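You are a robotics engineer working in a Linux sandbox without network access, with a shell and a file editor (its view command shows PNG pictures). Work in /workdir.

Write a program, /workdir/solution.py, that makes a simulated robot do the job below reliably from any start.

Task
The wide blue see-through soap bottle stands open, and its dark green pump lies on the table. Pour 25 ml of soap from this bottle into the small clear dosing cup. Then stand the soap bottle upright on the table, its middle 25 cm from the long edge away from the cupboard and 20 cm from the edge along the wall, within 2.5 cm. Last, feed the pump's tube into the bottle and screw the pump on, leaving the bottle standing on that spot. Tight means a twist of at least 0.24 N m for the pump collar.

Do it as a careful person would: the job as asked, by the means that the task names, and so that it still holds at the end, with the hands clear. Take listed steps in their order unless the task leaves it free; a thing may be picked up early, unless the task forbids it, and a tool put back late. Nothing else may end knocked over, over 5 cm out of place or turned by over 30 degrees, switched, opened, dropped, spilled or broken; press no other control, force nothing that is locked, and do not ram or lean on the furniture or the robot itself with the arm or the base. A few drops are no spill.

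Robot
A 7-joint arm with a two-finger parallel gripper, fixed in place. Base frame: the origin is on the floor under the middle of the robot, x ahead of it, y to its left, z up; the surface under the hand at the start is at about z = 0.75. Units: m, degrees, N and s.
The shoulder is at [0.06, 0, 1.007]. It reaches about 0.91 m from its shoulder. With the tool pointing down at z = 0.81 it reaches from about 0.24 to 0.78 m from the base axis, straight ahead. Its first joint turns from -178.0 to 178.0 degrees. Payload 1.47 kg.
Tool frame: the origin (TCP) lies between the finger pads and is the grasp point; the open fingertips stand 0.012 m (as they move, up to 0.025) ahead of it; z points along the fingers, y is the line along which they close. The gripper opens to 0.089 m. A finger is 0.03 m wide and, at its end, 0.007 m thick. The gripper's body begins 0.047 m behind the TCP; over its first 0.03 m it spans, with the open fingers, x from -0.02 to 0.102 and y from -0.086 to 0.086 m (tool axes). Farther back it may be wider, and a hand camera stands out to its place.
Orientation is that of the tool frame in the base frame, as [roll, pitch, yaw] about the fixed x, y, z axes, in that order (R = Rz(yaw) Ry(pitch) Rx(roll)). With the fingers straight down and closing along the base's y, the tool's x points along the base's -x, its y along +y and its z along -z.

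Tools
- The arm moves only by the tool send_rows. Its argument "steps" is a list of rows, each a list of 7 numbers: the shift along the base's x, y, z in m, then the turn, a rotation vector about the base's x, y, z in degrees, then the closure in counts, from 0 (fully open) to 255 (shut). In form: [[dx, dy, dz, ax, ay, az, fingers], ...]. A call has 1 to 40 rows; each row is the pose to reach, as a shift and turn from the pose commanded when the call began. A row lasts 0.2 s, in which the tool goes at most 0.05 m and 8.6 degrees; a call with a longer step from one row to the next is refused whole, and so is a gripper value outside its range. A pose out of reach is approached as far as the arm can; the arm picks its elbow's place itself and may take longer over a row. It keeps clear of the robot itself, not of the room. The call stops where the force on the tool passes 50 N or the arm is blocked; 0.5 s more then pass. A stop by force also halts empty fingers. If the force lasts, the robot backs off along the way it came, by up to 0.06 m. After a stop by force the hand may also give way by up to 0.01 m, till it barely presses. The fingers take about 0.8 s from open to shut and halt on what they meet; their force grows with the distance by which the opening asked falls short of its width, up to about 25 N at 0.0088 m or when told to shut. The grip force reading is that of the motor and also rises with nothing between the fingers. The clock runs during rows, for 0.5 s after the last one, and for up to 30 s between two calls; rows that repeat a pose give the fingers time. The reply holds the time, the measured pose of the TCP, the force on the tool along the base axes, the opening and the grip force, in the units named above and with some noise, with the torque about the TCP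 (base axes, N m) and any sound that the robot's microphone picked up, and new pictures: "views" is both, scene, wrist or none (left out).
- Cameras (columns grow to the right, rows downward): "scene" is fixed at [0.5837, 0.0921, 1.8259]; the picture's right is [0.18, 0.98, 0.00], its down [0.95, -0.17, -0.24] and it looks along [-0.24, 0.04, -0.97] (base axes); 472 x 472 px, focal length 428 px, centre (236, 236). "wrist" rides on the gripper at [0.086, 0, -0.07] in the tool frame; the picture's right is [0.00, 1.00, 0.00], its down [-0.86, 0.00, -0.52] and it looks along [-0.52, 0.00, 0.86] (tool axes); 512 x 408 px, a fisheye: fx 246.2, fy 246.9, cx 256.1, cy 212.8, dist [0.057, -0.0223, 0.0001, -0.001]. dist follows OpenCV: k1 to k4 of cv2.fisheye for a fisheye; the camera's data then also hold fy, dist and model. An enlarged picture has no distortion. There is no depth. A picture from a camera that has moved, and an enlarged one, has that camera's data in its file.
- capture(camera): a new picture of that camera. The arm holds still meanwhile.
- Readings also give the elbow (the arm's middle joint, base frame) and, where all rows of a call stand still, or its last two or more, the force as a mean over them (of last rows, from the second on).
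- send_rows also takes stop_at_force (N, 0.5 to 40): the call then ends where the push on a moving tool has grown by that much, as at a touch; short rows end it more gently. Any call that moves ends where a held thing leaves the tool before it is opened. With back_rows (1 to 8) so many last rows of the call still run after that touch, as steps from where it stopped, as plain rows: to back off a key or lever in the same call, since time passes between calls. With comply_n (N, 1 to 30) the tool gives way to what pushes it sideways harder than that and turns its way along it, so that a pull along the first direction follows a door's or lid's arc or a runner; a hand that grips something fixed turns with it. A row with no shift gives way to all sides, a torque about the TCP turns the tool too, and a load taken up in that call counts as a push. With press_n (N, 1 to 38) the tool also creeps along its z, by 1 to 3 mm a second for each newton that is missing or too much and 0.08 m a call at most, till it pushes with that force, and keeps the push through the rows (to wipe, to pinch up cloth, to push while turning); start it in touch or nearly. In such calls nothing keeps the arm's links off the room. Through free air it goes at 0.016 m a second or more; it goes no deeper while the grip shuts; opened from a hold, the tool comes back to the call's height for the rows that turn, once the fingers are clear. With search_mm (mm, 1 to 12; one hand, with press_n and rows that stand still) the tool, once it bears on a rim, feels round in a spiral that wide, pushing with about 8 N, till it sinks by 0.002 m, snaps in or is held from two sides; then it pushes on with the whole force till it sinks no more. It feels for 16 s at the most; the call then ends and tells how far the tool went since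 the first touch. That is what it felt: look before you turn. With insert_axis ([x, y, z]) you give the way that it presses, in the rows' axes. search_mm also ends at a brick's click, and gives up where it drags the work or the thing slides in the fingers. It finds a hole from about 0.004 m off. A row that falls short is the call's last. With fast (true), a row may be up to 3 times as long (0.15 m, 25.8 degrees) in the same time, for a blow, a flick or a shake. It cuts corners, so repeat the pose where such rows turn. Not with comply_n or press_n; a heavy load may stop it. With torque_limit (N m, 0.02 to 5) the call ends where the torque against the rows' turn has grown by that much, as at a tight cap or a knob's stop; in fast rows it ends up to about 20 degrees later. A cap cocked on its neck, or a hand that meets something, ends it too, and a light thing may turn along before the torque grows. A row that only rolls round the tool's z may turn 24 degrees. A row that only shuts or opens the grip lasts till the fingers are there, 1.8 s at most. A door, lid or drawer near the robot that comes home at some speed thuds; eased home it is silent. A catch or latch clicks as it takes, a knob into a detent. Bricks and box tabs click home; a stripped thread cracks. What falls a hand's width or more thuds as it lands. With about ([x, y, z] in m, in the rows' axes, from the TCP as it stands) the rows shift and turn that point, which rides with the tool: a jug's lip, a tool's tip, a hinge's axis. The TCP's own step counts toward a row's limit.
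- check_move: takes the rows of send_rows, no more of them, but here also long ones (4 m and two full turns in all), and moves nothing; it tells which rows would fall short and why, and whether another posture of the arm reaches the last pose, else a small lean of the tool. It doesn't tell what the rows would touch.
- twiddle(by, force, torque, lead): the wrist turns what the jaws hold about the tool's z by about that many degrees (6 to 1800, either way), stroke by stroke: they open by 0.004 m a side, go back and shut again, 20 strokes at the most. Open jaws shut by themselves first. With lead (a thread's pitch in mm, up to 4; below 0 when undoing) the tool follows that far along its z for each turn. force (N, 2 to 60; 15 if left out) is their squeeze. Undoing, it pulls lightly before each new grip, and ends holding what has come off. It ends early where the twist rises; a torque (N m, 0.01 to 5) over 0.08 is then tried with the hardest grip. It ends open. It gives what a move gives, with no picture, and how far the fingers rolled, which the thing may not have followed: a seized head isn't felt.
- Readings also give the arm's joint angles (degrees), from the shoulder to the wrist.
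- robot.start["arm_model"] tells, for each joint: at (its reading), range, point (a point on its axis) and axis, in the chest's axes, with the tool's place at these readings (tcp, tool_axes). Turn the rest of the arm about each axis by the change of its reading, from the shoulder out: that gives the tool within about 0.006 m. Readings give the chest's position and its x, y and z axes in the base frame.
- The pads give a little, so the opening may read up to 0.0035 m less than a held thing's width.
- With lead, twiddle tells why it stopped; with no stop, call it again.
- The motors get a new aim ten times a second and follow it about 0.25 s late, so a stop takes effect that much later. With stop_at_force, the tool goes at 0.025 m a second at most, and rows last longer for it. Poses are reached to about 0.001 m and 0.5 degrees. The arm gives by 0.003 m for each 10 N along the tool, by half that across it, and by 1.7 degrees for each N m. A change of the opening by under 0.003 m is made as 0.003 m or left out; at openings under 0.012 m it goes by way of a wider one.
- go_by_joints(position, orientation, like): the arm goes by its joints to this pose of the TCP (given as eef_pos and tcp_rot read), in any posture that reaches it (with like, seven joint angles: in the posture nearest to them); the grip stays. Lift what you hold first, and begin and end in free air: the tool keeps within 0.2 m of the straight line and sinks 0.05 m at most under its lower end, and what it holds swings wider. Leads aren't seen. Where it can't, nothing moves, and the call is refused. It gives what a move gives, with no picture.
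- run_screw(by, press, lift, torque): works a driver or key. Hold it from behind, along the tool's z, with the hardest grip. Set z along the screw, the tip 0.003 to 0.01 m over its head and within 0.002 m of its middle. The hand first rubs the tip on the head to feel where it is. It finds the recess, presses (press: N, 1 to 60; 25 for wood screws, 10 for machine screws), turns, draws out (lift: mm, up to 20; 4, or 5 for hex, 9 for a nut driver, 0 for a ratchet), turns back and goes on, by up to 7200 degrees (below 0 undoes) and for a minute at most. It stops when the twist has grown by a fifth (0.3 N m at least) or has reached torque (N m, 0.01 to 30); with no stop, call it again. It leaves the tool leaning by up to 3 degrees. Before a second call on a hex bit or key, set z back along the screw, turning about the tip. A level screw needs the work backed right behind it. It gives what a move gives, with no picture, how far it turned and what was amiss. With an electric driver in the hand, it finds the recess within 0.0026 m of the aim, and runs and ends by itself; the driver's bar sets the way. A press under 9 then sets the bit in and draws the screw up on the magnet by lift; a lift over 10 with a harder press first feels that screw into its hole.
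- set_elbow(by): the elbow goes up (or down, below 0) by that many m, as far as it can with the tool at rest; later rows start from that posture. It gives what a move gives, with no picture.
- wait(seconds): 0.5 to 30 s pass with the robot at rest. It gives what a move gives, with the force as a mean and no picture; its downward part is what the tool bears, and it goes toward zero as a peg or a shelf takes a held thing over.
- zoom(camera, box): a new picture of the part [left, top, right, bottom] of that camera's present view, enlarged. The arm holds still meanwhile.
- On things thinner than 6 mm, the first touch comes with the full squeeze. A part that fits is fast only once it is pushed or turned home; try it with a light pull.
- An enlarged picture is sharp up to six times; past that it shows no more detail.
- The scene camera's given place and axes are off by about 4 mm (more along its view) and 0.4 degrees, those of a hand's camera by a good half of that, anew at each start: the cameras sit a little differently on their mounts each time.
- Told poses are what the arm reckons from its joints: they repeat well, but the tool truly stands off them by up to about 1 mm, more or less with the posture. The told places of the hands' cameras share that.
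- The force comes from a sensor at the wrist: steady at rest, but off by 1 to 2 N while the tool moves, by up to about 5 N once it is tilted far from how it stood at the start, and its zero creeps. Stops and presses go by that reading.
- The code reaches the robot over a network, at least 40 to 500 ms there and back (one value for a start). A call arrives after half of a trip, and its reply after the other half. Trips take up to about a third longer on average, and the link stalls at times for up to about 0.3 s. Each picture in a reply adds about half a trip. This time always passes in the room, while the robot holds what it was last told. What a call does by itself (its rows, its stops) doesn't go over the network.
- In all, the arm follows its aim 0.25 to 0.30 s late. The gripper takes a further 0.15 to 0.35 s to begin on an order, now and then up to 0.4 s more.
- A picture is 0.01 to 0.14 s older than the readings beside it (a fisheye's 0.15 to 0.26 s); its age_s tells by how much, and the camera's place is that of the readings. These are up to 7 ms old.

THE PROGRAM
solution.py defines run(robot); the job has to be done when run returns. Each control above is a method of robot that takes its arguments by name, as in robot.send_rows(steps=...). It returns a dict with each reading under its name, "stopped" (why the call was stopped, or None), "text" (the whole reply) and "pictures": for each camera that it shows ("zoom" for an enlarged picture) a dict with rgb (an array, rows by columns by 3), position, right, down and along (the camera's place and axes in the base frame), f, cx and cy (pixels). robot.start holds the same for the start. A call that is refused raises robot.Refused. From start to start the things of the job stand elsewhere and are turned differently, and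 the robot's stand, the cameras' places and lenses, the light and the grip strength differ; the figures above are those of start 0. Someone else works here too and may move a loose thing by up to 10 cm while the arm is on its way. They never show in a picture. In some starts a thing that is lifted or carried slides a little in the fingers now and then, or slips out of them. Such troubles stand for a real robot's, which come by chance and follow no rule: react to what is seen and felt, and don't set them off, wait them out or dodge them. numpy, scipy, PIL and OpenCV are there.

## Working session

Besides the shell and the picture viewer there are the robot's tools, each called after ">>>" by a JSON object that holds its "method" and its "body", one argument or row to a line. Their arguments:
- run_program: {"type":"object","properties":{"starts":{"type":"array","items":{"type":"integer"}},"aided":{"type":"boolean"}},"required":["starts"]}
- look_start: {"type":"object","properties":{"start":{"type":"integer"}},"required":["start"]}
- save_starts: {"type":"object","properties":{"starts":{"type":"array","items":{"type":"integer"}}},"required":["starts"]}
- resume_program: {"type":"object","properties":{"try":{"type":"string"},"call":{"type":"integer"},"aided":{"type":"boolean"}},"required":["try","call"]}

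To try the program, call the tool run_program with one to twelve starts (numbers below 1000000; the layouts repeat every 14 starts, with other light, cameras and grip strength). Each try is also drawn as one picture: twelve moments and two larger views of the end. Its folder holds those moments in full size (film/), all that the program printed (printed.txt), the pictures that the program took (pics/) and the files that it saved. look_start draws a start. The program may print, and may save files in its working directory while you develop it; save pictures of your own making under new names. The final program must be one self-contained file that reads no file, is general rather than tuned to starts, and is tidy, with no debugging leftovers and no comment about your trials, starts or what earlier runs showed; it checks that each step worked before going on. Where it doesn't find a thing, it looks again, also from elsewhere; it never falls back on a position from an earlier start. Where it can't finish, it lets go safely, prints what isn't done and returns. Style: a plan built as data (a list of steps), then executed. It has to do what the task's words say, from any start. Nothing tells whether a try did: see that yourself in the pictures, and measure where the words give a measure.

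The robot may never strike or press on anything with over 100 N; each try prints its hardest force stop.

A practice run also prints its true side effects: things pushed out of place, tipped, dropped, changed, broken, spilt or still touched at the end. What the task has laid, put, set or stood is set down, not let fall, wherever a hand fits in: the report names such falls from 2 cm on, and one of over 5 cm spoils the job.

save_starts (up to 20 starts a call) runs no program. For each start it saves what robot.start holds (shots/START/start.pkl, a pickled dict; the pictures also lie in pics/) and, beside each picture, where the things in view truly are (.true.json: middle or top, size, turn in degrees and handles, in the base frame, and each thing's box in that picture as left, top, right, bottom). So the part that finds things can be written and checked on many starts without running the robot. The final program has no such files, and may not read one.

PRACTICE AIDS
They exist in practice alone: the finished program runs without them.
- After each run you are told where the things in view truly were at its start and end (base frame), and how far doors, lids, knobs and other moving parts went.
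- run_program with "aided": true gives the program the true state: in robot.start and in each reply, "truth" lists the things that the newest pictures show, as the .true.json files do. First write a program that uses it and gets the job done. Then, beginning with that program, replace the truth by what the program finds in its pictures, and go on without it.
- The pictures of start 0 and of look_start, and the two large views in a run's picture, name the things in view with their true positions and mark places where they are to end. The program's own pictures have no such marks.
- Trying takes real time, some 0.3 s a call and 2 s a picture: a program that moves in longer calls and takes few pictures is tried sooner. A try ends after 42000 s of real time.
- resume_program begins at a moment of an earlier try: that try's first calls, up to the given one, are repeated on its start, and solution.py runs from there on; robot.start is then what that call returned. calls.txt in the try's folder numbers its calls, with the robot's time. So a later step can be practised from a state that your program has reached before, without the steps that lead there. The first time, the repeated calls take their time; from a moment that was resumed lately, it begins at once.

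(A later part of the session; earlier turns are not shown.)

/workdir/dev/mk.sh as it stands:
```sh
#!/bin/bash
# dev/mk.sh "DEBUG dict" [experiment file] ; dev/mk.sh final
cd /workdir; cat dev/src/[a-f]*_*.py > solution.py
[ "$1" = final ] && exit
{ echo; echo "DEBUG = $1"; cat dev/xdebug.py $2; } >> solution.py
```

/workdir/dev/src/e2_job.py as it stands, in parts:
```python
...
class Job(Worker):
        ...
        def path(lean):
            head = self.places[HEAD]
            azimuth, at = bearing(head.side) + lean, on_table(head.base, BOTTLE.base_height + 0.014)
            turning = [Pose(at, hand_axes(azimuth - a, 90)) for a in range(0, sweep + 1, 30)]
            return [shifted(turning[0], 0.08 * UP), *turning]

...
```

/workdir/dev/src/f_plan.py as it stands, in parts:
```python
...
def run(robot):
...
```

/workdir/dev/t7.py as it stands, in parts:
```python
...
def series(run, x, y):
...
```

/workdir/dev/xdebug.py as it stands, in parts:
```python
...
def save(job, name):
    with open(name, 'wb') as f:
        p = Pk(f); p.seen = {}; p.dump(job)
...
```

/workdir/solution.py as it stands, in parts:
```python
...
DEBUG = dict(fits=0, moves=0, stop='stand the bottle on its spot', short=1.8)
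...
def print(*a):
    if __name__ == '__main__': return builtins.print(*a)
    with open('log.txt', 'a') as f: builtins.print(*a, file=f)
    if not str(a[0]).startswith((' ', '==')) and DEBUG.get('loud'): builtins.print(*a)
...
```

>>> {"method": "run_program", "body": {
  "starts": [120,123,117,121,125,126],
  "aided": true
}}

```text
start 120: the program ran to its end; ended at 327 s after 188 calls; force stops 0; side effects: dosing cup tipped; spilled 23 ml or g; dosing cup was pushed out of place; dosing cup is still touched; something was spilt; picture: runs/081_start120/film.png
truly, at the start (base frame, m): soap pump bottle middle [0.31, 0.141, 0.817], turned -148.0 degrees; dosing cup middle [0.268, 0.007, 0.774], turned -152.0 degrees; table top top [0.7, -0.025, 0.75], turned 0.0 degrees; pump collar middle [0.654, 0.239, 0.771], turned 0.0 degrees; soap pump middle [0.656, 0.151, 0.76], slid to -0.0 (shut 0.0, open 0.011)
truly, at the end (base frame, m): soap pump bottle middle [0.31, 0.141, 0.817], turned -149.0 degrees; dosing cup middle [0.329, -0.004, 0.908], turned 115.0 degrees; table top top [0.7, -0.025, 0.75], turned 0.0 degrees; jar lid middle [0.59, -0.2, 0.779], turned 0.0 degrees; travel jar middle [0.59, -0.2, 0.766], turned 0.0 degrees; soap pump middle [0.656, 0.151, 0.76], slid to -0.0 (shut 0.0, open 0.011); pump collar middle [0.654, 0.239, 0.771], turned 0.0 degrees; bottle cap middle [0.6, -0.33, 0.831], turned -85.0 degrees; medium travel bottle middle [0.6, -0.33, 0.793], turned -85.0 degrees
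truly, parts that move: soap pump slides from 0 (shut) to 11 (open) mm: -0 at the start, -0 to -0 on the way, -0 at the end; white spray button slides from 0 (shut) to 5 (open) mm: -0 at the start, -0 to -0 on the way, -0 at the end; blue spray button slides from 0 (shut) to 5 (open) mm: -0 at the start, -0 to -0 on the way, -0 at the end; pump swivel turns from 0 (shut) to 360 (open) degrees: -0 at the start, -0 to -0 on the way, -0 at the end; kitchen scale tare button slides from 0 (shut) to 2 (open) mm: -0 at the start, -0 to -0 on the way, -0 at the end

start 123: the program ran to its end; ended at 356 s after 197 calls; force stops 0; side effects: dosing cup tipped; spilled 23 ml or g; dosing cup was pushed out of place; dosing cup is still touched; something was spilt; picture: runs/081_start123/film.png
truly, at the start (base frame, m): soap pump bottle middle [0.471, 0.085, 0.817], turned 4.0 degrees; dosing cup middle [0.288, -0.186, 0.774], turned -100.0 degrees; table top top [0.7, -0.025, 0.75], turned 0.0 degrees; jar lid middle [0.59, -0.2, 0.779], turned 0.0 degrees; bottle cap middle [0.6, -0.33, 0.831], turned -85.0 degrees; travel jar middle [0.59, -0.2, 0.766], turned 0.0 degrees; medium travel bottle middle [0.6, -0.33, 0.793], turned -85.0 degrees; bottle cap middle [0.69, -0.335, 0.831], turned -95.0 degrees; medium travel bottle middle [0.69, -0.335, 0.793], turned -95.0 degrees; sponge middle [0.72, -0.2, 0.766]
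truly, at the end (base frame, m): soap pump bottle middle [0.469, 0.088, 0.817], turned 48.0 degrees; dosing cup middle [0.319, -0.224, 0.908], turned 25.0 degrees; table top top [0.7, -0.025, 0.75], turned 0.0 degrees; jar lid middle [0.59, -0.2, 0.779], turned 0.0 degrees; bottle cap middle [0.6, -0.33, 0.831], turned -85.0 degrees; medium travel bottle middle [0.6, -0.33, 0.793], turned -85.0 degrees; bottle cap middle [0.69, -0.335, 0.831], turned -95.0 degrees; medium travel bottle middle [0.69, -0.335, 0.793], turned -95.0 degrees; sponge middle [0.72, -0.2, 0.766]; kitchen scale tare button middle [0.554, -0.565, 0.769], slid to -0.0 (shut 0.0, open 0.002)
truly, parts that move: soap pump slides from 0 (shut) to 11 (open) mm: -0 at the start, -0 to -0 on the way, -0 at the end; pump swivel turns from 0 (shut) to 360 (open) degrees: -0 at the start, -0 to -0 on the way, -0 at the end; white spray button slides from 0 (shut) to 5 (open) mm: -0 at the start, -0 to -0 on the way, -0 at the end; blue spray button slides from 0 (shut) to 5 (open) mm: -0 at the start, -0 to -0 on the way, -0 at the end; kitchen scale tare button slides from 0 (shut) to 2 (open) mm: -0 at the start, -0 to -0 on the way, -0 at the end

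start 117: the program ran to its end; ended at 304 s after 168 calls; force stops 0; side effects: dosing cup tipped; spilled 23 ml or g; dosing cup was pushed out of place; dosing cup is still touched; something was spilt; picture: runs/081_start117/film.png
truly, at the start (base frame, m): soap pump bottle middle [0.665, 0.468, 0.817], turned -41.0 degrees; dosing cup middle [0.467, -0.096, 0.774], turned 68.0 degrees; table top top [0.7, -0.025, 0.75], turned 0.0 degrees; jar lid middle [0.59, -0.2, 0.779], turned 0.0 degrees; travel jar middle [0.59, -0.2, 0.766], turned 0.0 degrees
truly, at the end (base frame, m): soap pump bottle middle [0.664, 0.467, 0.817], turned -60.0 degrees; dosing cup middle [0.479, -0.081, 0.91], turned -82.0 degrees; table top top [0.7, -0.025, 0.75], turned 0.0 degrees; jar lid middle [0.59, -0.2, 0.779], turned 0.0 degrees; bottle cap middle [0.6, -0.33, 0.831], turned -85.0 degrees; medium travel bottle middle [0.6, -0.33, 0.793], turned -85.0 degrees; sponge middle [0.72, -0.2, 0.766]; bottle cap middle [0.69, -0.335, 0.831], turned -95.0 degrees; soap pump middle [0.656, 0.151, 0.76], slid to -0.0 (shut 0.0, open 0.011); medium travel bottle middle [0.69, -0.335, 0.793], turned -95.0 degrees; pump swivel middle [0.653, 0.172, 0.763], turned to -0.0 degrees (shut 0.0, open 360.0); pump collar middle [0.654, 0.239, 0.771], turned 0.0 degrees; funnel middle [0.795, -0.32, 0.787], turned 110.0 degrees
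truly, parts that move: white spray button slides from 0 (shut) to 5 (open) mm: -0 at the start, -0 to -0 on the way, -0 at the end; blue spray button slides from 0 (shut) to 5 (open) mm: -0 at the start, -0 to -0 on the way, -0 at the end; soap pump slides from 0 (shut) to 11 (open) mm: -0 at the start, -0 to -0 on the way, -0 at the end; pump swivel turns from 0 (shut) to 360 (open) degrees: -0 at the start, -0 to -0 on the way, -0 at the end; kitchen scale tare button slides from 0 (shut) to 2 (open) mm: -0 at the start, -0 to -0 on the way, -0 at the end

start 121: the program ran to its end; ended at 260 s after 175 calls; force stops 0; side effects: dosing cup tipped; spilled 24 ml or g; dosing cup was pushed out of place; dosing cup is still touched; something was spilt; picture: runs/081_start121/film.png
truly, at the start (base frame, m): soap pump bottle middle [0.577, 0.412, 0.817], turned 158.0 degrees; dosing cup middle [0.755, 0.079, 0.774], turned -37.0 degrees; table top top [0.7, 0.025, 0.75], turned 0.0 degrees
truly, at the end (base frame, m): soap pump bottle middle [0.577, 0.411, 0.817], turned 172.0 degrees; dosing cup middle [0.674, 0.086, 0.909], turned 47.0 degrees; table top top [0.7, 0.025, 0.75], turned 0.0 degrees; soap pump middle [0.656, 0.201, 0.76], slid to -0.0 (shut 0.0, open 0.011); pump swivel middle [0.653, 0.222, 0.763], turned to -0.0 degrees (shut 0.0, open 360.0); pump collar middle [0.654, 0.289, 0.771], turned 0.0 degrees; sponge middle [0.72, -0.15, 0.766]; jar lid middle [0.59, -0.15, 0.779], turned 0.0 degrees; khaki cloth middle [0.997, -0.124, 0.764], its own corners [[0.858, -0.258, 0.753], [1.08, -0.336, 0.753], [1.149, 0.006, 0.753], [0.932, 0.088, 0.753]], 52% lying open; white spray button middle [0.78, 0.496, 0.859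], slid to -0.0 (shut 0.0, open 0.005); spray hood middle [0.78, 0.496, 0.856], turned -25.0 degrees; spray top middle [0.78, 0.496, 0.803], turned -25.0 degrees; blue spray button middle [0.841, 0.486, 0.874], slid to -0.0 (shut 0.0, open 0.005); spray top middle [0.841, 0.486, 0.811], turned 20.0 degrees
truly, parts that move: white spray button slides from 0 (shut) to 5 (open) mm: -0 at the start, -0 to -0 on the way, -0 at the end; blue spray button slides from 0 (shut) to 5 (open) mm: -0 at the start, -0 to -0 on the way, -0 at the end; soap pump slides from 0 (shut) to 11 (open) mm: -0 at the start, -0 to -0 on the way, -0 at the end; pump swivel turns from 0 (shut) to 360 (open) degrees: -0 at the start, -0 to -0 on the way, -0 at the end

start 125: the program ran to its end; ended at 308 s after 161 calls; force stops 0; side effects: dosing cup tipped; spilled 23 ml or g; dosing cup was pushed out of place; dosing cup is still touched; something was spilt; picture: runs/081_start125/film.png
truly, at the start (base frame, m): soap pump bottle middle [0.276, 0.19, 0.817], turned 125.0 degrees; dosing cup middle [0.519, 0.0, 0.774], turned 113.0 degrees; table top top [0.7, 0.025, 0.75], turned 0.0 degrees; jar lid middle [0.59, -0.15, 0.779], turned 0.0 degrees; travel jar middle [0.59, -0.15, 0.766], turned 0.0 degrees; bottle cap middle [0.6, -0.28, 0.831], turned -85.0 degrees; sponge middle [0.72, -0.15, 0.766]; medium travel bottle middle [0.6, -0.28, 0.793], turned -85.0 degrees; bottle cap middle [0.69, -0.285, 0.831], turned -95.0 degrees; medium travel bottle middle [0.69, -0.285, 0.793], turned -95.0 degrees; soap pump middle [0.656, 0.201, 0.76], slid to -0.0 (shut 0.0, open 0.011); pump swivel middle [0.653, 0.222, 0.763], turned to -0.0 degrees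 (shut 0.0, open 360.0); pump collar middle [0.654, 0.289, 0.771], turned 0.0 degrees; funnel middle [0.795, -0.27, 0.787], turned 110.0 degrees
truly, at the end (base frame, m): soap pump bottle middle [0.277, 0.189, 0.817], turned 126.0 degrees; dosing cup middle [0.509, 0.016, 0.908], turned -91.0 degrees; table top top [0.7, 0.025, 0.75], turned 0.0 degrees; soap pump middle [0.656, 0.201, 0.76], slid to -0.0 (shut 0.0, open 0.011); sponge middle [0.72, -0.15, 0.766]; pump swivel middle [0.653, 0.222, 0.763], turned to -0.0 degrees (shut 0.0, open 360.0); pump collar middle [0.654, 0.289, 0.771], turned 0.0 degrees; bottle cap middle [0.69, -0.285, 0.831], turned -95.0 degrees; medium travel bottle middle [0.69, -0.285, 0.793], turned -95.0 degrees; white spray button middle [0.699, 0.367, 0.859], slid to -0.0 (shut 0.0, open 0.005); spray hood middle [0.699, 0.367, 0.856], turned -25.0 degrees; funnel middle [0.795, -0.27, 0.787], turned 110.0 degrees; spray top middle [0.699, 0.367, 0.803], turned -25.0 degrees; slim spray bottle middle [0.699, 0.367, 0.795], turned -25.0 degrees; blue spray button middle [0.761, 0.357, 0.874], slid to -0.0 (shut 0.0, open 0.005); spray top middle [0.761, 0.357, 0.811], turned 20.0 degrees
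truly, parts that move: soap pump slides from 0 (shut) to 11 (open) mm: -0 at the start, -0 to -0 on the way, -0 at the end; pump swivel turns from 0 (shut) to 360 (open) degrees: -0 at the start, -0 to -0 on the way, -0 at the end; white spray button slides from 0 (shut) to 5 (open) mm: -0 at the start, -0 to -0 on the way, -0 at the end; blue spray button slides from 0 (shut) to 5 (open) mm: -0 at the start, -0 to -0 on the way, -0 at the end; kitchen scale tare button slides from 0 (shut) to 2 (open) mm: -0 at the start, -0 to -0 on the way, -0 at the end

start 126: the program ran to its end; ended at 286 s after 177 calls; force stops 0; side effects: dosing cup tipped; spilled 23 ml or g; dosing cup was pushed out of place; dosing cup is still touched; something was spilt; picture: runs/081_start126/film.png
truly, at the start (base frame, m): soap pump bottle middle [0.389, 0.142, 0.817], turned 77.0 degrees; dosing cup middle [0.328, -0.102, 0.774], turned 143.0 degrees; table top top [0.7, 0.025, 0.75], turned 0.0 degrees; white spray button middle [0.556, 0.496, 0.859], slid to -0.0 (shut 0.0, open 0.005); spray hood middle [0.556, 0.496, 0.856], turned -25.0 degrees; spray top middle [0.556, 0.496, 0.803], turned -25.0 degrees; blue spray button middle [0.617, 0.486, 0.874], slid to -0.0 (shut 0.0, open 0.005); slim spray bottle middle [0.556, 0.496, 0.795], turned -25.0 degrees; spray top middle [0.617, 0.486, 0.811], turned 20.0 degrees; tall spray bottle middle [0.617, 0.486, 0.803], turned 20.0 degrees; pump collar middle [0.654, 0.289, 0.771], turned 0.0 degrees
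truly, at the end (base frame, m): soap pump bottle middle [0.39, 0.141, 0.817], turned 62.0 degrees; dosing cup middle [0.379, -0.104, 0.908], turned 154.0 degrees; table top top [0.7, 0.025, 0.75], turned 0.0 degrees; jar lid middle [0.59, -0.15, 0.779], turned 0.0 degrees; travel jar middle [0.59, -0.15, 0.766], turned 0.0 degrees; bottle cap middle [0.6, -0.28, 0.831], turned -85.0 degrees; medium travel bottle middle [0.6, -0.28, 0.793], turned -85.0 degrees; bottle cap middle [0.69, -0.285, 0.831], turned -95.0 degrees; sponge middle [0.72, -0.15, 0.766]; medium travel bottle middle [0.69, -0.285, 0.793], turned -95.0 degrees; soap pump middle [0.656, 0.201, 0.76], slid to -0.0 (shut 0.0, open 0.011)
truly, parts that move: white spray button slides from 0 (shut) to 5 (open) mm: -0 at the start, -0 to -0 on the way, -0 at the end; blue spray button slides from 0 (shut) to 5 (open) mm: -0 at the start, -0 to -0 on the way, -0 at the end; soap pump slides from 0 (shut) to 11 (open) mm: -0 at the start, -0 to -0 on the way, -0 at the end; kitchen scale tare button slides from 0 (shut) to 2 (open) mm: -0 at the start, -0 to -0 on the way, -0 at the end; pump swivel turns from 0 (shut) to 360 (open) degrees: -0 at the start, -0 to -0 on the way, -0 at the end
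```

```bash
cd /workdir; n=$(ls -dt runs/*/ | head -1 | cut -c6-8); for d in runs/${n}_start*; do echo "--- $d"; grep -v '^ \|^==\|^first\|^seen' $d/log.txt | cut -c1-120; sed -n '/^first/,$p' $d/log.txt | awk '/^first/ {printf "%s | ", $0} /^ +dose/ {printf "%s ", $2} /^seen/ {printf "(%s) ", $2} END {print ""}'; done
```

```text
--- runs/081_start117
first 20.6 dry 81.7 tilt 78.7 | 21.0 21.4 22.2 22.7 24.0 24.3 24.4 (68) 24.6 (90) 24.4 (50) 
--- runs/081_start120
first 18.8 dry 87.3 tilt 84.0 | 19.0 18.8 18.8 19.0 24.1 24.5 23.8 (68) 24.4 (90) 24.3 (50) 
--- runs/081_start121
first 23.8 dry 88.5 tilt 86.1 | 23.9 24.4 24.5 24.1 (68) 24.9 (90) 24.6 (50) 
--- runs/081_start123
pour the dose into the cup: a move did not arrive: the held thing left the tool; the commanded pose is now the measured 
the soap bottle slipped out of the fingers
first 23.4 dry 89.3 tilt 86.0 | 24.0 24.3 24.3 (68) 24.8 (90) 23.9 (50) 
--- runs/081_start125
first 23.4 dry 81.5 tilt 78.3 | 23.6 23.8 24.3 24.4 24.1 (68) 24.6 (90) 24.4 (50) 
--- runs/081_start126
first 23.3 dry 88.8 tilt 86.4 | 23.5 24.0 24.1 23.9 (68) 24.6 (90) 24.0 (50) 
```

```bash
cd /workdir; dev/mk.sh final; cp solution.py dev/final_082.py; rm -rf dev/src_082; cp -r dev/src dev/src_082; grep -c "DEBUG\|open(" solution.py; sed -n '/^DOSE, FIRST/,/^class Job/p' solution.py; sed -n '/    def tip(self/,/    def stand_bottle/p' solution.py; tail -16 solution.py; python3 - <<'EOF'
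import ast, re
src = open('/workdir/solution.py').read(); t = ast.parse(src)
names = [n.name for n in ast.walk(t) if isinstance(n, (ast.FunctionDef, ast.ClassDef))] + [x.id for n in ast.walk(t) if isinstance(n, ast.Assign) for tg in n.targets for x in ast.walk(tg) if isinstance(x, ast.Name)]
print('unused:', sorted({n for n in names if len(re.findall(r'\b' + n + r'\b', src)) < 2}), 'longest line', max(map(len, src.splitlines())))
EOF
```

```text
0
DOSE, FIRST_DROPS = 25.0, 0.8   # ml
SPOT = (0.25, 0.20)             # from the table's near edge and from its edge at the wall
TIGHT = 0.26                    # N m that the collar has to withstand
PRESS = 18                      # N that hold the bottle to the table while the collar is turned
JERKS = (23, np.repeat(range(9, 118, 9), 3))        # ways to twist harder: the press, and the hand's angle in each row
SPIN = (36, range(23, 116, 23))
STEADY = (36, range(8, 121, 8))
TUGS = [JERKS, SPIN, SPIN, JERKS, SPIN, SPIN, SPIN]
FEED_HEIGHTS = (0.138, 0.10, 0.055, 0.031, HEAD.RESTING)        # of the pump's base over the mouth
TRICKLE = 0.45                  # degrees from one look to the next while the soap runs
AFTERFLOW = (0.0, 1.5), (1.0, 3.6)      # ml a second in the stream, and the ml that follow when the bottle is tipped back
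DIP = np.array([1, 2, 3, 3, 3, 3, 3, 3, 3, 2, 1, 0]) / 3        # a short dip of the bottle, row by row


class Job(Worker):
    def tip(self, azimuth, by, shares):
        """Tips the hand by these shares of an angle, a row for each, and keeps the lip over the cup."""
        if self.tilt + by > 106:
            raise Trouble("no soap comes")
        here, aim = self.arm.pose, self.pouring(azimuth, self.tilt + by)
        R = turn(heading(azimuth + 90), by) @ here.R
        stopped = self.arm.follow(between(here, Pose(aim.p + (aim.R - R) @ self.grip.base, R), shares))
        if stopped:
            raise Trouble(f"the hand did not tip: {stopped}")

    def tip_till_soap_comes(self, azimuth):
        while self.dose < FIRST_DROPS:
            self.check_firm_grip()
            self.tip(azimuth, 1.3, np.linspace(0.2, 1, 5))
            self.arm.rest(0.5)
            self.read_cup()
        self.dry_tilt = self.tilt - 4

    def trickle(self, azimuth):
        """Keeps a thin stream going, and ends it when the soap in the cup and what will still follow make up the dose."""
        time, rate = self.read_cup(confirm=False), 0.0
        poured = self.dose
        while (lack := DOSE - poured - np.interp(rate, *AFTERFLOW)) > 2.2:
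            self.tip(azimuth, TRICKLE, np.ones(1))
            before, then = self.dose, time
            time = self.read_cup(confirm=False)
            rate = (rate + (self.dose - before) / (time - then)) / 2
            poured = max(self.dose, poured + 1.4)       # the level shows late while the soap only drips
        delay = round(max(lack, 0) / max(rate, 1.5) / ROW_TIME)
        self.tip(azimuth, -10, np.r_[np.zeros(delay), 1, 2, 3] / 3)
        self.arm.rest(3.0)
        self.read_cup()

    def top_up(self, azimuth):
        """Adds what is lacking by short dips, each a little deeper, and reads the cup only when nothing runs."""
        resting, deepest = self.tilt, self.dry_tilt + 4
        while self.dose < DOSE - 1:
            self.check_firm_grip()
            if abs(self.tilt - resting) > 2.5:          # the bottle has slid; less than that is the look's own scatter
                resting = self.tilt
            self.tip(azimuth, deepest - resting, DIP)
            self.arm.rest(3.0)
            self.read_cup()
            deepest += TRICKLE

    def pour(self):
        azimuth = self.reach({a: [self.pouring(a, tilt) for tilt in (40, 55, 70, 85, 100)] for a in range(-180, 180, 15)},
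                             ignore=CUP, mind_load=True)
        for tilt in (55, 70, self.dry_tilt):
            self.confirm(CUP)
            self.check_firm_grip()
            self.way_out.insert(0, self.arm.pose)
            self.arm.move(self.pouring(azimuth, tilt), 0.015)
        self.read_cup()
        if self.dose < FIRST_DROPS:
            self.tip_till_soap_comes(azimuth)
            self.trickle(azimuth)
        self.top_up(azimuth)
        self.arm.move(self.way_out.pop(0), 0.015)
        self.arm.rest(2.0)
        self.read_cup()
        if not self.dosed:
            raise Trouble(f"only {self.dose:.1f} ml are in the cup")

    def stand_bottle(self):
    print(f"Could not {title}. Not done:", "; ".join(part for part, done in parts.items() if not done) or "the last check")


def run(robot):
    job, tries, failed_sides = Job(robot), Counter(), defaultdict(list)
    while step := next((step for step in PLAN if step.due(job)), None):
        tries[step.title] += 1
        job.shunned = failed_sides[step.title]
        if tries[step.title] > step.tries:
            return give_up(job, step.title, robot.Refused)
        if not attempt(job, step.title, step.act, robot.Refused):
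            job.shunned.append(job.side)
    if job.dose > DOSE + 3:
        print(f"Not done: the dose is too large, at {job.dose:.1f} ml. The bottle stands closed on its spot.")
    else:
        print(f"Done, with {job.dose:.1f} ml in the cup.")
unused: ['run'] longest line 136
```

>>> {"method": "run_program", "body": {
  "starts": [129,130,131,132,133,134,135,136,137,138,139,140],
  "aided": false
}}

```text
start 129: the program ran to its end; ended at 685 s after 363 calls; force stops 0; side effects: none; picture: runs/082_start129/film.png
truly, at the start (base frame, m): soap pump bottle middle [0.397, 0.227, 0.817], turned -99.0 degrees; dosing cup middle [0.481, 0.243, 0.774], turned -113.0 degrees; table top top [0.75, -0.025, 0.75], turned 0.0 degrees; pump collar middle [0.704, 0.239, 0.771], turned 0.0 degrees; soap pump middle [0.706, 0.151, 0.76], slid to -0.0 (shut 0.0, open 0.011)
truly, at the end (base frame, m): soap pump bottle middle [0.54, 0.409, 0.817], turned -164.0 degrees; dosing cup middle [0.481, 0.243, 0.774], turned -113.0 degrees; soap pump middle [0.544, 0.409, 0.913], slid to -0.0 (shut 0.0, open 0.011); pump swivel middle [0.54, 0.409, 0.893], turned to -0.0 degrees (shut 0.0, open 360.0); pump collar middle [0.54, 0.409, 0.825], turned 9.0 degrees; slim spray bottle middle [0.854, 0.446, 0.795], turned -25.0 degrees
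truly, parts that move: soap pump slides from 0 (shut) to 11 (open) mm: -0 at the start, -0 to -0 on the way, -0 at the end; white spray button slides from 0 (shut) to 5 (open) mm: -0 at the start, -0 to -0 on the way, -0 at the end; blue spray button slides from 0 (shut) to 5 (open) mm: -0 at the start, -0 to -0 on the way, -0 at the end; pump swivel turns from 0 (shut) to 360 (open) degrees: -0 at the start, -0 to -0 on the way, -0 at the end
Done, with 26.7 ml in the cup.

start 130: the program ran to its end; ended at 549 s after 329 calls; force stops 0; side effects: none; picture: runs/082_start130/film.png
truly, at the start (base frame, m): soap pump bottle middle [0.541, 0.112, 0.817], turned -10.0 degrees; dosing cup middle [0.416, -0.035, 0.774], turned -1.0 degrees; table top top [0.7, -0.075, 0.75], turned 0.0 degrees; soap pump middle [0.656, 0.101, 0.76], slid to -0.0 (shut 0.0, open 0.011); pump collar middle [0.654, 0.189, 0.771], turned 0.0 degrees; white spray button middle [0.699, 0.281, 0.859], slid to -0.0 (shut 0.0, open 0.005); spray hood middle [0.699, 0.281, 0.856], turned -25.0 degrees; spray top middle [0.699, 0.281, 0.803], turned -25.0 degrees
truly, at the end (base frame, m): soap pump bottle middle [0.488, 0.361, 0.817], turned -104.0 degrees; dosing cup middle [0.416, -0.035, 0.774], turned -1.0 degrees; table top top [0.7, -0.075, 0.75], turned 0.0 degrees; soap pump middle [0.492, 0.361, 0.913], slid to -0.0 (shut 0.0, open 0.011); pump swivel middle [0.488, 0.361, 0.893], turned to 0.0 degrees (shut 0.0, open 360.0); pump collar middle [0.488, 0.361, 0.825], turned 10.0 degrees; white spray button middle [0.699, 0.281, 0.859], slid to -0.0 (shut 0.0, open 0.005); spray hood middle [0.699, 0.281, 0.856], turned -25.0 degrees; spray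 top middle [0.699, 0.281, 0.803], turned -25.0 degrees; slim spray bottle middle [0.699, 0.281, 0.795], turned -25.0 degrees; spray top middle [0.761, 0.271, 0.811], turned 20.0 degrees; tall spray bottle middle [0.761, 0.271, 0.803], turned 20.0 degrees
truly, parts that move: soap pump slides from 0 (shut) to 11 (open) mm: -0 at the start, -0 to -0 on the way, -0 at the end; white spray button slides from 0 (shut) to 5 (open) mm: -0 at the start, -0 to -0 on the way, -0 at the end; pump swivel turns from 0 (shut) to 360 (open) degrees: -0 at the start, -0 to -0 on the way, 0 at the end; blue spray button slides from 0 (shut) to 5 (open) mm: -0 at the start, -0 to -0 on the way, -0 at the end; kitchen scale tare button slides from 0 (shut) to 2 (open) mm: -0 at the start, -0 to -0 on the way, -0 at the end
Done, with 26.5 ml in the cup.

start 131: the program ran to its end; ended at 756 s after 376 calls; force stops 0; side effects: none; picture: runs/082_start131/film.png
truly, at the start (base frame, m): soap pump bottle middle [0.665, 0.468, 0.817], turned -41.0 degrees; dosing cup middle [0.467, -0.096, 0.774], turned 68.0 degrees; table top top [0.7, -0.025, 0.75], turned 0.0 degrees; pump collar middle [0.654, 0.239, 0.771], turned 0.0 degrees
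truly, at the end (base frame, m): soap pump bottle middle [0.485, 0.407, 0.817], turned -98.0 degrees; table top top [0.7, -0.025, 0.75], turned 0.0 degrees; soap pump middle [0.487, 0.411, 0.913], slid to -0.0 (shut 0.0, open 0.011); pump swivel middle [0.485, 0.407, 0.893], turned to -0.0 degrees (shut 0.0, open 360.0); pump collar middle [0.485, 0.407, 0.825], turned 61.0 degrees; spray top middle [0.835, 0.446, 0.803], turned -25.0 degrees; slim spray bottle middle [0.835, 0.446, 0.795], turned -25.0 degrees; blue spray button middle [0.896, 0.436, 0.874], slid to -0.0 (shut 0.0, open 0.005); spray top middle [0.896, 0.436, 0.811], turned 20.0 degrees; tall spray bottle middle [0.896, 0.436, 0.803], turned 20.0 degrees
truly, parts that move: soap pump slides from 0 (shut) to 11 (open) mm: -0 at the start, -0 to -0 on the way, -0 at the end; pump swivel turns from 0 (shut) to 360 (open) degrees: -0 at the start, -0 to -0 on the way, -0 at the end; white spray button slides from 0 (shut) to 5 (open) mm: -0 at the start, -0 to -0 on the way, -0 at the end; blue spray button slides from 0 (shut) to 5 (open) mm: -0 at the start, -0 to -0 on the way, -0 at the end; kitchen scale tare button slides from 0 (shut) to 2 (open) mm: -0 at the start, -0 to -0 on the way, -0 at the end
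Done, with 26.2 ml in the cup.

start 132: the program ran to its end; ended at 645 s after 318 calls; force stops 0; side effects: none; picture: runs/082_start132/film.png
truly, at the start (base frame, m): soap pump bottle middle [0.41, 0.057, 0.817], turned 158.0 degrees; dosing cup middle [0.506, 0.082, 0.774], turned 87.0 degrees; table top top [0.75, -0.025, 0.75], turned 0.0 degrees; jar lid middle [0.64, -0.2, 0.779], turned 0.0 degrees; bottle cap middle [0.65, -0.33, 0.831], turned -85.0 degrees; medium travel bottle middle [0.65, -0.33, 0.793], turned -85.0 degrees
truly, at the end (base frame, m): soap pump bottle middle [0.535, 0.41, 0.817], turned 71.0 degrees; dosing cup middle [0.506, 0.082, 0.774], turned 87.0 degrees; table top top [0.75, -0.025, 0.75], turned 0.0 degrees; soap pump middle [0.539, 0.411, 0.913], slid to -0.0 (shut 0.0, open 0.011); pump swivel middle [0.535, 0.41, 0.893], turned to -0.0 degrees (shut 0.0, open 360.0); pump collar middle [0.535, 0.41, 0.825], turned 7.0 degrees
truly, parts that move: white spray button slides from 0 (shut) to 5 (open) mm: -0 at the start, -0 to -0 on the way, -0 at the end; blue spray button slides from 0 (shut) to 5 (open) mm: -0 at the start, -0 to -0 on the way, -0 at the end; soap pump slides from 0 (shut) to 11 (open) mm: -0 at the start, -0 to -0 on the way, -0 at the end; pump swivel turns from 0 (shut) to 360 (open) degrees: -0 at the start, -0 to -0 on the way, -0 at the end
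Done, with 24.4 ml in the cup.

start 133: the program ran to its end; ended at 557 s after 330 calls; force stops 0; side effects: none; picture: runs/082_start133/film.png
truly, at the start (base frame, m): soap pump bottle middle [0.615, 0.453, 0.817], turned 126.0 degrees; dosing cup middle [0.469, 0.05, 0.774], turned -58.0 degrees; table top top [0.7, 0.025, 0.75], turned 0.0 degrees; soap pump middle [0.656, 0.201, 0.76], slid to -0.0 (shut 0.0, open 0.011); pump swivel middle [0.653, 0.222, 0.763], turned to -0.0 degrees (shut 0.0, open 360.0); pump collar middle [0.654, 0.289, 0.771], turned 0.0 degrees; jar lid middle [0.59, -0.15, 0.779], turned 0.0 degrees; travel jar middle [0.59, -0.15, 0.766], turned 0.0 degrees
truly, at the end (base frame, m): soap pump bottle middle [0.486, 0.456, 0.817], turned 73.0 degrees; dosing cup middle [0.469, 0.05, 0.774], turned -58.0 degrees; table top top [0.7, 0.025, 0.75], turned 0.0 degrees; soap pump middle [0.49, 0.458, 0.913], slid to -0.0 (shut 0.0, open 0.011); pump swivel middle [0.486, 0.456, 0.893], turned to -0.0 degrees (shut 0.0, open 360.0); pump collar middle [0.486, 0.456, 0.825], turned 21.0 degrees; white spray button middle [0.699, 0.582, 0.859], slid to -0.0 (shut 0.0, open 0.005); spray hood middle [0.699, 0.582, 0.856], turned -25.0 degrees; spray top middle [0.699, 0.582, 0.803], turned -25.0 degrees; blue spray button middle [0.761, 0.572, 0.874], slid to -0.0 (shut 0.0, open 0.005); spray top middle [0.761, 0.572, 0.811], turned 20.0 degrees; slim spray bottle middle [0.699, 0.582, 0.795], turned -25.0 degrees; tall spray bottle middle [0.761, 0.572, 0.803], turned 20.0 degrees
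truly, parts that move: soap pump slides from 0 (shut) to 11 (open) mm: -0 at the start, -0 to -0 on the way, -0 at the end; pump swivel turns from 0 (shut) to 360 (open) degrees: -0 at the start, -0 to -0 on the way, -0 at the end; white spray button slides from 0 (shut) to 5 (open) mm: -0 at the start, -0 to -0 on the way, -0 at the end; blue spray button slides from 0 (shut) to 5 (open) mm: -0 at the start, -0 to -0 on the way, -0 at the end
Done, with 25.1 ml in the cup.

start 134: the program ran to its end; ended at 627 s after 351 calls; force stops 0; side effects: none; picture: runs/082_start134/film.png
truly, at the start (base frame, m): soap pump bottle middle [0.31, 0.141, 0.817], turned -148.0 degrees; dosing cup middle [0.268, 0.007, 0.774], turned -152.0 degrees; table top top [0.7, -0.025, 0.75], turned 0.0 degrees; jar lid middle [0.59, -0.2, 0.779], turned 0.0 degrees; bottle cap middle [0.6, -0.33, 0.831], turned -85.0 degrees; travel jar middle [0.59, -0.2, 0.766], turned 0.0 degrees; medium travel bottle middle [0.6, -0.33, 0.793], turned -85.0 degrees
truly, at the end (base frame, m): soap pump bottle middle [0.487, 0.406, 0.817], turned 87.0 degrees; table top top [0.7, -0.025, 0.75], turned 0.0 degrees; soap pump middle [0.491, 0.408, 0.913], slid to -0.0 (shut 0.0, open 0.011); pump swivel middle [0.487, 0.406, 0.893], turned to -0.0 degrees (shut 0.0, open 360.0); pump collar middle [0.487, 0.406, 0.825], turned 24.0 degrees; white spray button middle [0.699, 0.482, 0.859], slid to -0.0 (shut 0.0, open 0.005); spray hood middle [0.699, 0.482, 0.856], turned -25.0 degrees; spray top middle [0.699, 0.482, 0.803], turned -25.0 degrees; blue spray button middle [0.761, 0.472, 0.874], slid to -0.0 (shut 0.0, open 0.005); spray top middle [0.761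, 0.472, 0.811], turned 20.0 degrees; slim spray bottle middle [0.699, 0.482, 0.795], turned -25.0 degrees; tall spray bottle middle [0.761, 0.472, 0.803], turned 20.0 degrees
truly, parts that move: soap pump slides from 0 (shut) to 11 (open) mm: -0 at the start, -0 to -0 on the way, -0 at the end; pump swivel turns from 0 (shut) to 360 (open) degrees: -0 at the start, -0 to -0 on the way, -0 at the end; white spray button slides from 0 (shut) to 5 (open) mm: -0 at the start, -0 to -0 on the way, -0 at the end; blue spray button slides from 0 (shut) to 5 (open) mm: -0 at the start, -0 to -0 on the way, -0 at the end
Done, with 25.1 ml in the cup.

start 135: the program ran to its end; ended at 663 s after 335 calls; force stops 0; side effects: none; picture: runs/082_start135/film.png
truly, at the start (base frame, m): soap pump bottle middle [0.577, 0.412, 0.817], turned 158.0 degrees; dosing cup middle [0.755, 0.079, 0.774], turned -37.0 degrees; table top top [0.7, 0.025, 0.75], turned 0.0 degrees; jar lid middle [0.59, -0.15, 0.779], turned 0.0 degrees; travel jar middle [0.59, -0.15, 0.766], turned 0.0 degrees; bottle cap middle [0.6, -0.28, 0.831], turned -85.0 degrees; medium travel bottle middle [0.6, -0.28, 0.793], turned -85.0 degrees
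truly, at the end (base frame, m): soap pump bottle middle [0.486, 0.454, 0.817], turned 127.0 degrees; dosing cup middle [0.755, 0.079, 0.774], turned -37.0 degrees; soap pump middle [0.49, 0.456, 0.913], slid to -0.0 (shut 0.0, open 0.011); pump swivel middle [0.486, 0.454, 0.893], turned to 0.0 degrees (shut 0.0, open 360.0); pump collar middle [0.486, 0.454, 0.825], turned 26.0 degrees; white spray button middle [0.78, 0.496, 0.859], slid to -0.0 (shut 0.0, open 0.005); spray hood middle [0.78, 0.496, 0.856], turned -25.0 degrees; spray top middle [0.78, 0.496, 0.803], turned -25.0 degrees; slim spray bottle middle [0.78, 0.496, 0.795], turned -25.0 degrees
truly, parts that move: soap pump slides from 0 (shut) to 11 (open) mm: -0 at the start, -0 to -0 on the way, -0 at the end; white spray button slides from 0 (shut) to 5 (open) mm: -0 at the start, -0 to -0 on the way, -0 at the end; blue spray button slides from 0 (shut) to 5 (open) mm: -0 at the start, -0 to -0 on the way, -0 at the end; pump swivel turns from 0 (shut) to 360 (open) degrees: -0 at the start, -0 to -0 on the way, 0 at the end
Done, with 25.0 ml in the cup.

start 136: the program ran to its end; ended at 722 s after 355 calls; force stops 0; side effects: none; picture: runs/082_start136/film.png
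truly, at the start (base frame, m): soap pump bottle middle [0.319, 0.225, 0.817], turned 84.0 degrees; dosing cup middle [0.395, 0.117, 0.774], turned -160.0 degrees; table top top [0.7, -0.025, 0.75], turned 0.0 degrees
truly, at the end (base frame, m): soap pump bottle middle [0.484, 0.407, 0.817], turned 52.0 degrees; dosing cup middle [0.395, 0.117, 0.774], turned -160.0 degrees; soap pump middle [0.488, 0.41, 0.913], slid to -0.0 (shut 0.0, open 0.011); pump swivel middle [0.484, 0.407, 0.893], turned to -0.0 degrees (shut 0.0, open 360.0); pump collar middle [0.484, 0.407, 0.825], turned 37.0 degrees; white spray button middle [0.782, 0.446, 0.859], slid to -0.0 (shut 0.0, open 0.005); spray hood middle [0.782, 0.446, 0.856], turned -25.0 degrees; spray top middle [0.782, 0.446, 0.803], turned -25.0 degrees; slim spray bottle middle [0.782, 0.446, 0.795], turned -25.0 degrees
truly, parts that move: soap pump slides from 0 (shut) to 11 (open) mm: -0 at the start, -0 to -0 on the way, -0 at the end; pump swivel turns from 0 (shut) to 360 (open) degrees: -0 at the start, -0 to -0 on the way, -0 at the end; white spray button slides from 0 (shut) to 5 (open) mm: -0 at the start, -0 to -0 on the way, -0 at the end; blue spray button slides from 0 (shut) to 5 (open) mm: -0 at the start, -0 to -0 on the way, -0 at the end
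Done, with 25.1 ml in the cup.

start 137: the program ran to its end; ended at 562 s after 333 calls; force stops 0; side effects: none; picture: runs/082_start137/film.png
truly, at the start (base frame, m): soap pump bottle middle [0.471, 0.085, 0.817], turned 4.0 degrees; dosing cup middle [0.288, -0.186, 0.774], turned -100.0 degrees; table top top [0.7, -0.025, 0.75], turned 0.0 degrees
truly, at the end (base frame, m): soap pump bottle middle [0.492, 0.408, 0.817], turned -34.0 degrees; dosing cup middle [0.288, -0.186, 0.774], turned -100.0 degrees; table top top [0.7, -0.025, 0.75], turned 0.0 degrees; soap pump middle [0.494, 0.411, 0.913], slid to -0.0 (shut 0.0, open 0.011); pump swivel middle [0.492, 0.408, 0.893], turned to -0.0 degrees (shut 0.0, open 360.0); pump collar middle [0.492, 0.408, 0.825], turned 68.0 degrees; white spray button middle [0.699, 0.318, 0.859], slid to -0.0 (shut 0.0, open 0.005); spray hood middle [0.699, 0.318, 0.856], turned -25.0 degrees; spray top middle [0.699, 0.318, 0.803], turned -25.0 degrees; blue spray button middle [0.761, 0.308, 0.874], slid to -0.0 (shut 0.0, open 0.005); slim spray bottle middle [0.699, 0.318, 0.795], turned -25.0 degrees; spray top middle [0.761, 0.308, 0.811], turned 20.0 degrees; tall spray bottle middle [0.761, 0.308, 0.803], turned 20.0 degrees
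truly, parts that move: white spray button slides from 0 (shut) to 5 (open) mm: -0 at the start, -0 to -0 on the way, -0 at the end; blue spray button slides from 0 (shut) to 5 (open) mm: -0 at the start, -0 to -0 on the way, -0 at the end; soap pump slides from 0 (shut) to 11 (open) mm: -0 at the start, -0 to -0 on the way, -0 at the end; kitchen scale tare button slides from 0 (shut) to 2 (open) mm: -0 at the start, -0 to -0 on the way, -0 at the end; pump swivel turns from 0 (shut) to 360 (open) degrees: -0 at the start, -0 to -0 on the way, -0 at the end
Done, with 26.4 ml in the cup.

start 138: the program ran to its end; ended at 777 s after 380 calls; force stops 0; side effects: none; picture: runs/082_start138/film.png
truly, at the start (base frame, m): soap pump bottle middle [0.393, 0.07, 0.817], turned 81.0 degrees; dosing cup middle [0.678, -0.079, 0.774], turned -80.0 degrees; table top top [0.7, -0.025, 0.75], turned 0.0 degrees; pump collar middle [0.654, 0.239, 0.771], turned 0.0 degrees; soap pump middle [0.656, 0.151, 0.76], slid to -0.0 (shut 0.0, open 0.011)
truly, at the end (base frame, m): soap pump bottle middle [0.485, 0.404, 0.817], turned -127.0 degrees; dosing cup middle [0.678, -0.079, 0.774], turned -80.0 degrees; table top top [0.7, -0.025, 0.75], turned 0.0 degrees; soap pump middle [0.489, 0.405, 0.913], slid to -0.0 (shut 0.0, open 0.011); pump swivel middle [0.485, 0.404, 0.893], turned to -0.0 degrees (shut 0.0, open 360.0); pump collar middle [0.485, 0.404, 0.825], turned 3.0 degrees; white spray button middle [0.699, 0.343, 0.859], slid to -0.0 (shut 0.0, open 0.005); spray hood middle [0.699, 0.343, 0.856], turned -25.0 degrees; spray top middle [0.699, 0.343, 0.803], turned -25.0 degrees; blue spray button middle [0.761, 0.333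, 0.874], slid to -0.0 (shut 0.0, open 0.005); slim spray bottle middle [0.699, 0.343, 0.795], turned -25.0 degrees; spray top middle [0.761, 0.333, 0.811], turned 20.0 degrees; tall spray bottle middle [0.761, 0.333, 0.803], turned 20.0 degrees
truly, parts that move: soap pump slides from 0 (shut) to 11 (open) mm: -0 at the start, -0 to -0 on the way, -0 at the end; white spray button slides from 0 (shut) to 5 (open) mm: -0 at the start, -0 to -0 on the way, -0 at the end; blue spray button slides from 0 (shut) to 5 (open) mm: -0 at the start, -0 to -0 on the way, -0 at the end; kitchen scale tare button slides from 0 (shut) to 2 (open) mm: -0 at the start, -0 to -0 on the way, -0 at the end; pump swivel turns from 0 (shut) to 360 (open) degrees: -0 at the start, -0 to -0 on the way, -0 at the end
Not done: the dose is too large, at 29.0 ml. The bottle stands closed on its spot.

start 139: the program ran to its end; ended at 696 s after 358 calls; force stops 0; side effects: none; picture: runs/082_start139/film.png
truly, at the start (base frame, m): soap pump bottle middle [0.276, 0.19, 0.817], turned 125.0 degrees; dosing cup middle [0.519, 0.0, 0.774], turned 113.0 degrees; table top top [0.7, 0.025, 0.75], turned 0.0 degrees; white spray button middle [0.699, 0.367, 0.859], slid to -0.0 (shut 0.0, open 0.005); spray hood middle [0.699, 0.367, 0.856], turned -25.0 degrees; spray top middle [0.699, 0.367, 0.803], turned -25.0 degrees; pump collar middle [0.654, 0.289, 0.771], turned 0.0 degrees; pump swivel middle [0.653, 0.222, 0.763], turned to -0.0 degrees (shut 0.0, open 360.0); blue spray button middle [0.761, 0.357, 0.874], slid to -0.0 (shut 0.0, open 0.005)
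truly, at the end (base frame, m): soap pump bottle middle [0.488, 0.455, 0.817], turned 8.0 degrees; dosing cup middle [0.519, 0.0, 0.774], turned 113.0 degrees; table top top [0.7, 0.025, 0.75], turned 0.0 degrees; soap pump middle [0.492, 0.455, 0.913], slid to -0.0 (shut 0.0, open 0.011); pump swivel middle [0.488, 0.455, 0.893], turned to -0.0 degrees (shut 0.0, open 360.0); pump collar middle [0.488, 0.455, 0.825], turned 6.0 degrees; white spray button middle [0.699, 0.367, 0.859], slid to -0.0 (shut 0.0, open 0.005); spray hood middle [0.699, 0.367, 0.856], turned -25.0 degrees; spray top middle [0.699, 0.367, 0.803], turned -25.0 degrees; blue spray button middle [0.761, 0.357, 0.874], slid to -0.0 (shut 0.0, open 0.005); slim spray bottle middle [0.699, 0.367, 0.795], turned -25.0 degrees; spray top middle [0.761, 0.357, 0.811], turned 20.0 degrees; tall spray bottle middle [0.761, 0.357, 0.803], turned 20.0 degrees
truly, parts that move: white spray button slides from 0 (shut) to 5 (open) mm: -0 at the start, -0 to -0 on the way, -0 at the end; pump swivel turns from 0 (shut) to 360 (open) degrees: -0 at the start, -0 to -0 on the way, -0 at the end; blue spray button slides from 0 (shut) to 5 (open) mm: -0 at the start, -0 to -0 on the way, -0 at the end; soap pump slides from 0 (shut) to 11 (open) mm: -0 at the start, -0 to -0 on the way, -0 at the end; kitchen scale tare button slides from 0 (shut) to 2 (open) mm: -0 at the start, -0 to -0 on the way, -0 at the end
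Done, with 26.4 ml in the cup.

start 140: the program ran to its end; ended at 616 s after 326 calls; force stops 0; side effects: none; picture: runs/082_start140/film.png
truly, at the start (base frame, m): soap pump bottle middle [0.389, 0.142, 0.817], turned 77.0 degrees; dosing cup middle [0.328, -0.102, 0.774], turned 143.0 degrees; table top top [0.7, 0.025, 0.75], turned 0.0 degrees; soap pump middle [0.656, 0.201, 0.76], slid to -0.0 (shut 0.0, open 0.011); pump collar middle [0.654, 0.289, 0.771], turned 0.0 degrees; jar lid middle [0.59, -0.15, 0.779], turned 0.0 degrees
truly, at the end (base frame, m): soap pump bottle middle [0.488, 0.453, 0.817], turned -84.0 degrees; dosing cup middle [0.328, -0.102, 0.774], turned 143.0 degrees; table top top [0.7, 0.025, 0.75], turned 0.0 degrees; soap pump middle [0.492, 0.452, 0.913], slid to -0.0 (shut 0.0, open 0.011); pump swivel middle [0.488, 0.453, 0.893], turned to -0.0 degrees (shut 0.0, open 360.0); pump collar middle [0.488, 0.453, 0.825], turned -8.0 degrees; blue spray button middle [0.617, 0.486, 0.874], slid to -0.0 (shut 0.0, open 0.005); white spray button middle [0.556, 0.496, 0.859], slid to -0.0 (shut 0.0, open 0.005); spray hood middle [0.556, 0.496, 0.856], turned -25.0 degrees; spray top middle [0.617, 0.486, 0.811], turned 20.0 degrees; spray top middle [0.556, 0.496, 0.803], turned -25.0 degrees; tall spray bottle middle [0.617, 0.486, 0.803], turned 20.0 degrees; slim spray bottle middle [0.556, 0.496, 0.795], turned -25.0 degrees
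truly, parts that move: soap pump slides from 0 (shut) to 11 (open) mm: -0 at the start, -0 to -0 on the way, -0 at the end; white spray button slides from 0 (shut) to 5 (open) mm: -0 at the start, -0 to -0 on the way, -0 at the end; blue spray button slides from 0 (shut) to 5 (open) mm: -0 at the start, -0 to -0 on the way, -0 at the end; kitchen scale tare button slides from 0 (shut) to 2 (open) mm: -0 at the start, -0 to -0 on the way, -0 at the end; pump swivel turns from 0 (shut) to 360 (open) degrees: -0 at the start, -0 to -0 on the way, -0 at the end
Done, with 26.0 ml in the cup.
```

```bash
cd /workdir; cat > dev/t8.py <<'EOF'
import sys; sys.path.insert(0, '/workdir/dev'); import t7
from multiprocessing import Pool
CUPS = {0: (0.328, -0.102), 1: (0.381, 0.006), 2: (0.529, 0.003), 3: (0.481, 0.243), 4: (0.416, -0.035), 5: (0.467, -0.096), 6: (0.506, 0.082), 7: (0.469, 0.05), 8: (0.268, 0.007), 9: (0.755, 0.079), 10: (0.395, 0.117), 11: (0.288, -0.186), 12: (0.678, -0.079), 13: (0.519, 0.0)}
def one(run):
    rows = t7.series(run, *CUPS[int(run.split('start')[1]) % 14]); rows = [r for r in rows if r[2] > 0.5]; out = ''
    for i, r in enumerate(rows): out += (' |' if i and abs(r[3] - rows[i - 1][3]) > 0.1 else '') + f" {r[2]:.1f}"
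    return run + out
if __name__ == '__main__':
    import glob
    for line in Pool(2).map(one, [d.split('/')[-1] for d in sorted(glob.glob(f'/workdir/runs/{sys.argv[1]}_start*'))]): print(line)
EOF
OMP_NUM_THREADS=1 timeout 570 python3 dev/t8.py 082
```

```text
082_start129 2.0 2.0 1.9 5.3 6.7 9.4 11.2 12.2 16.2 18.7 22.2 | 26.2 | 26.7
082_start130 3.4 4.1 5.2 6.2 7.3 10.2 11.9 14.6 17.2 19.1 22.1 | 26.2 | 26.5
082_start131 5.4 6.5 7.7 7.8 12.0 14.7 15.0 18.8 20.7 | 26.0 | 26.2
082_start132 4.3 5.4 7.1 9.3 12.0 13.3 16.9 19.2 | 24.3 | 24.4
082_start133 6.2 6.7 9.3 10.9 13.3 15.3 18.1 21.1 | 24.9 | 25.1
082_start134 5.3 6.5 9.0 10.8 13.0 15.5 18.1 20.7 | 24.9 | 25.1
082_start135 2.2 2.2 3.6 5.5 7.8 10.0 13.1 16.2 19.0 | 25.0 | 25.0
082_start136 3.6 3.7 3.7 4.9 6.6 10.3 13.0 16.1 17.8 21.0 | 24.9 | 25.1
082_start137 4.7 5.7 6.9 9.0 10.7 13.0 15.0 17.8 19.7 | 26.2 | 26.4
082_start138 1.9 7.1 8.8 11.7 14.6 17.7 20.7 | 20.9 20.7 20.7 20.6 20.6 20.7 28.9 | 29.0
082_start139 7.8 9.3 11.7 14.9 17.3 19.3 | 26.2 | 26.4
082_start140 5.8 7.3 9.0 11.8 14.2 16.6 19.3 | 25.8 | 26.0
```

```bash
cd /workdir; python3 - <<'EOF'
import glob, json, sys, numpy as np
from PIL import Image, ImageDraw
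sys.path.insert(0, 'dev'); import t7
rows = [r for r in t7.series('082_start138', 0.678, -0.079) if r[2] > 15]
pick = [rows[i] for i in (1, 2, 4, 7, 8, 9)]
im = Image.new('RGB', (3 * 450, 2 * 450))
for i, r in enumerate(pick):
    p = Image.open(f'runs/082_start138/pics/{r[0]:03d}_zoom.png').convert('RGB'); w = p.size[0]
    p = p.crop((w * .12, w * .12, w * .88, w * .88)).resize((450, 450), Image.LANCZOS).rotate(180); ImageDraw.Draw(p).text((3, 3), f"{r[0]} {r[2]:.1f}", fill='yellow'); im.paste(p, (i % 3 * 450, i // 3 * 450))
im.save('dev/m138.png')
EOF
```

```text
(no output)
```

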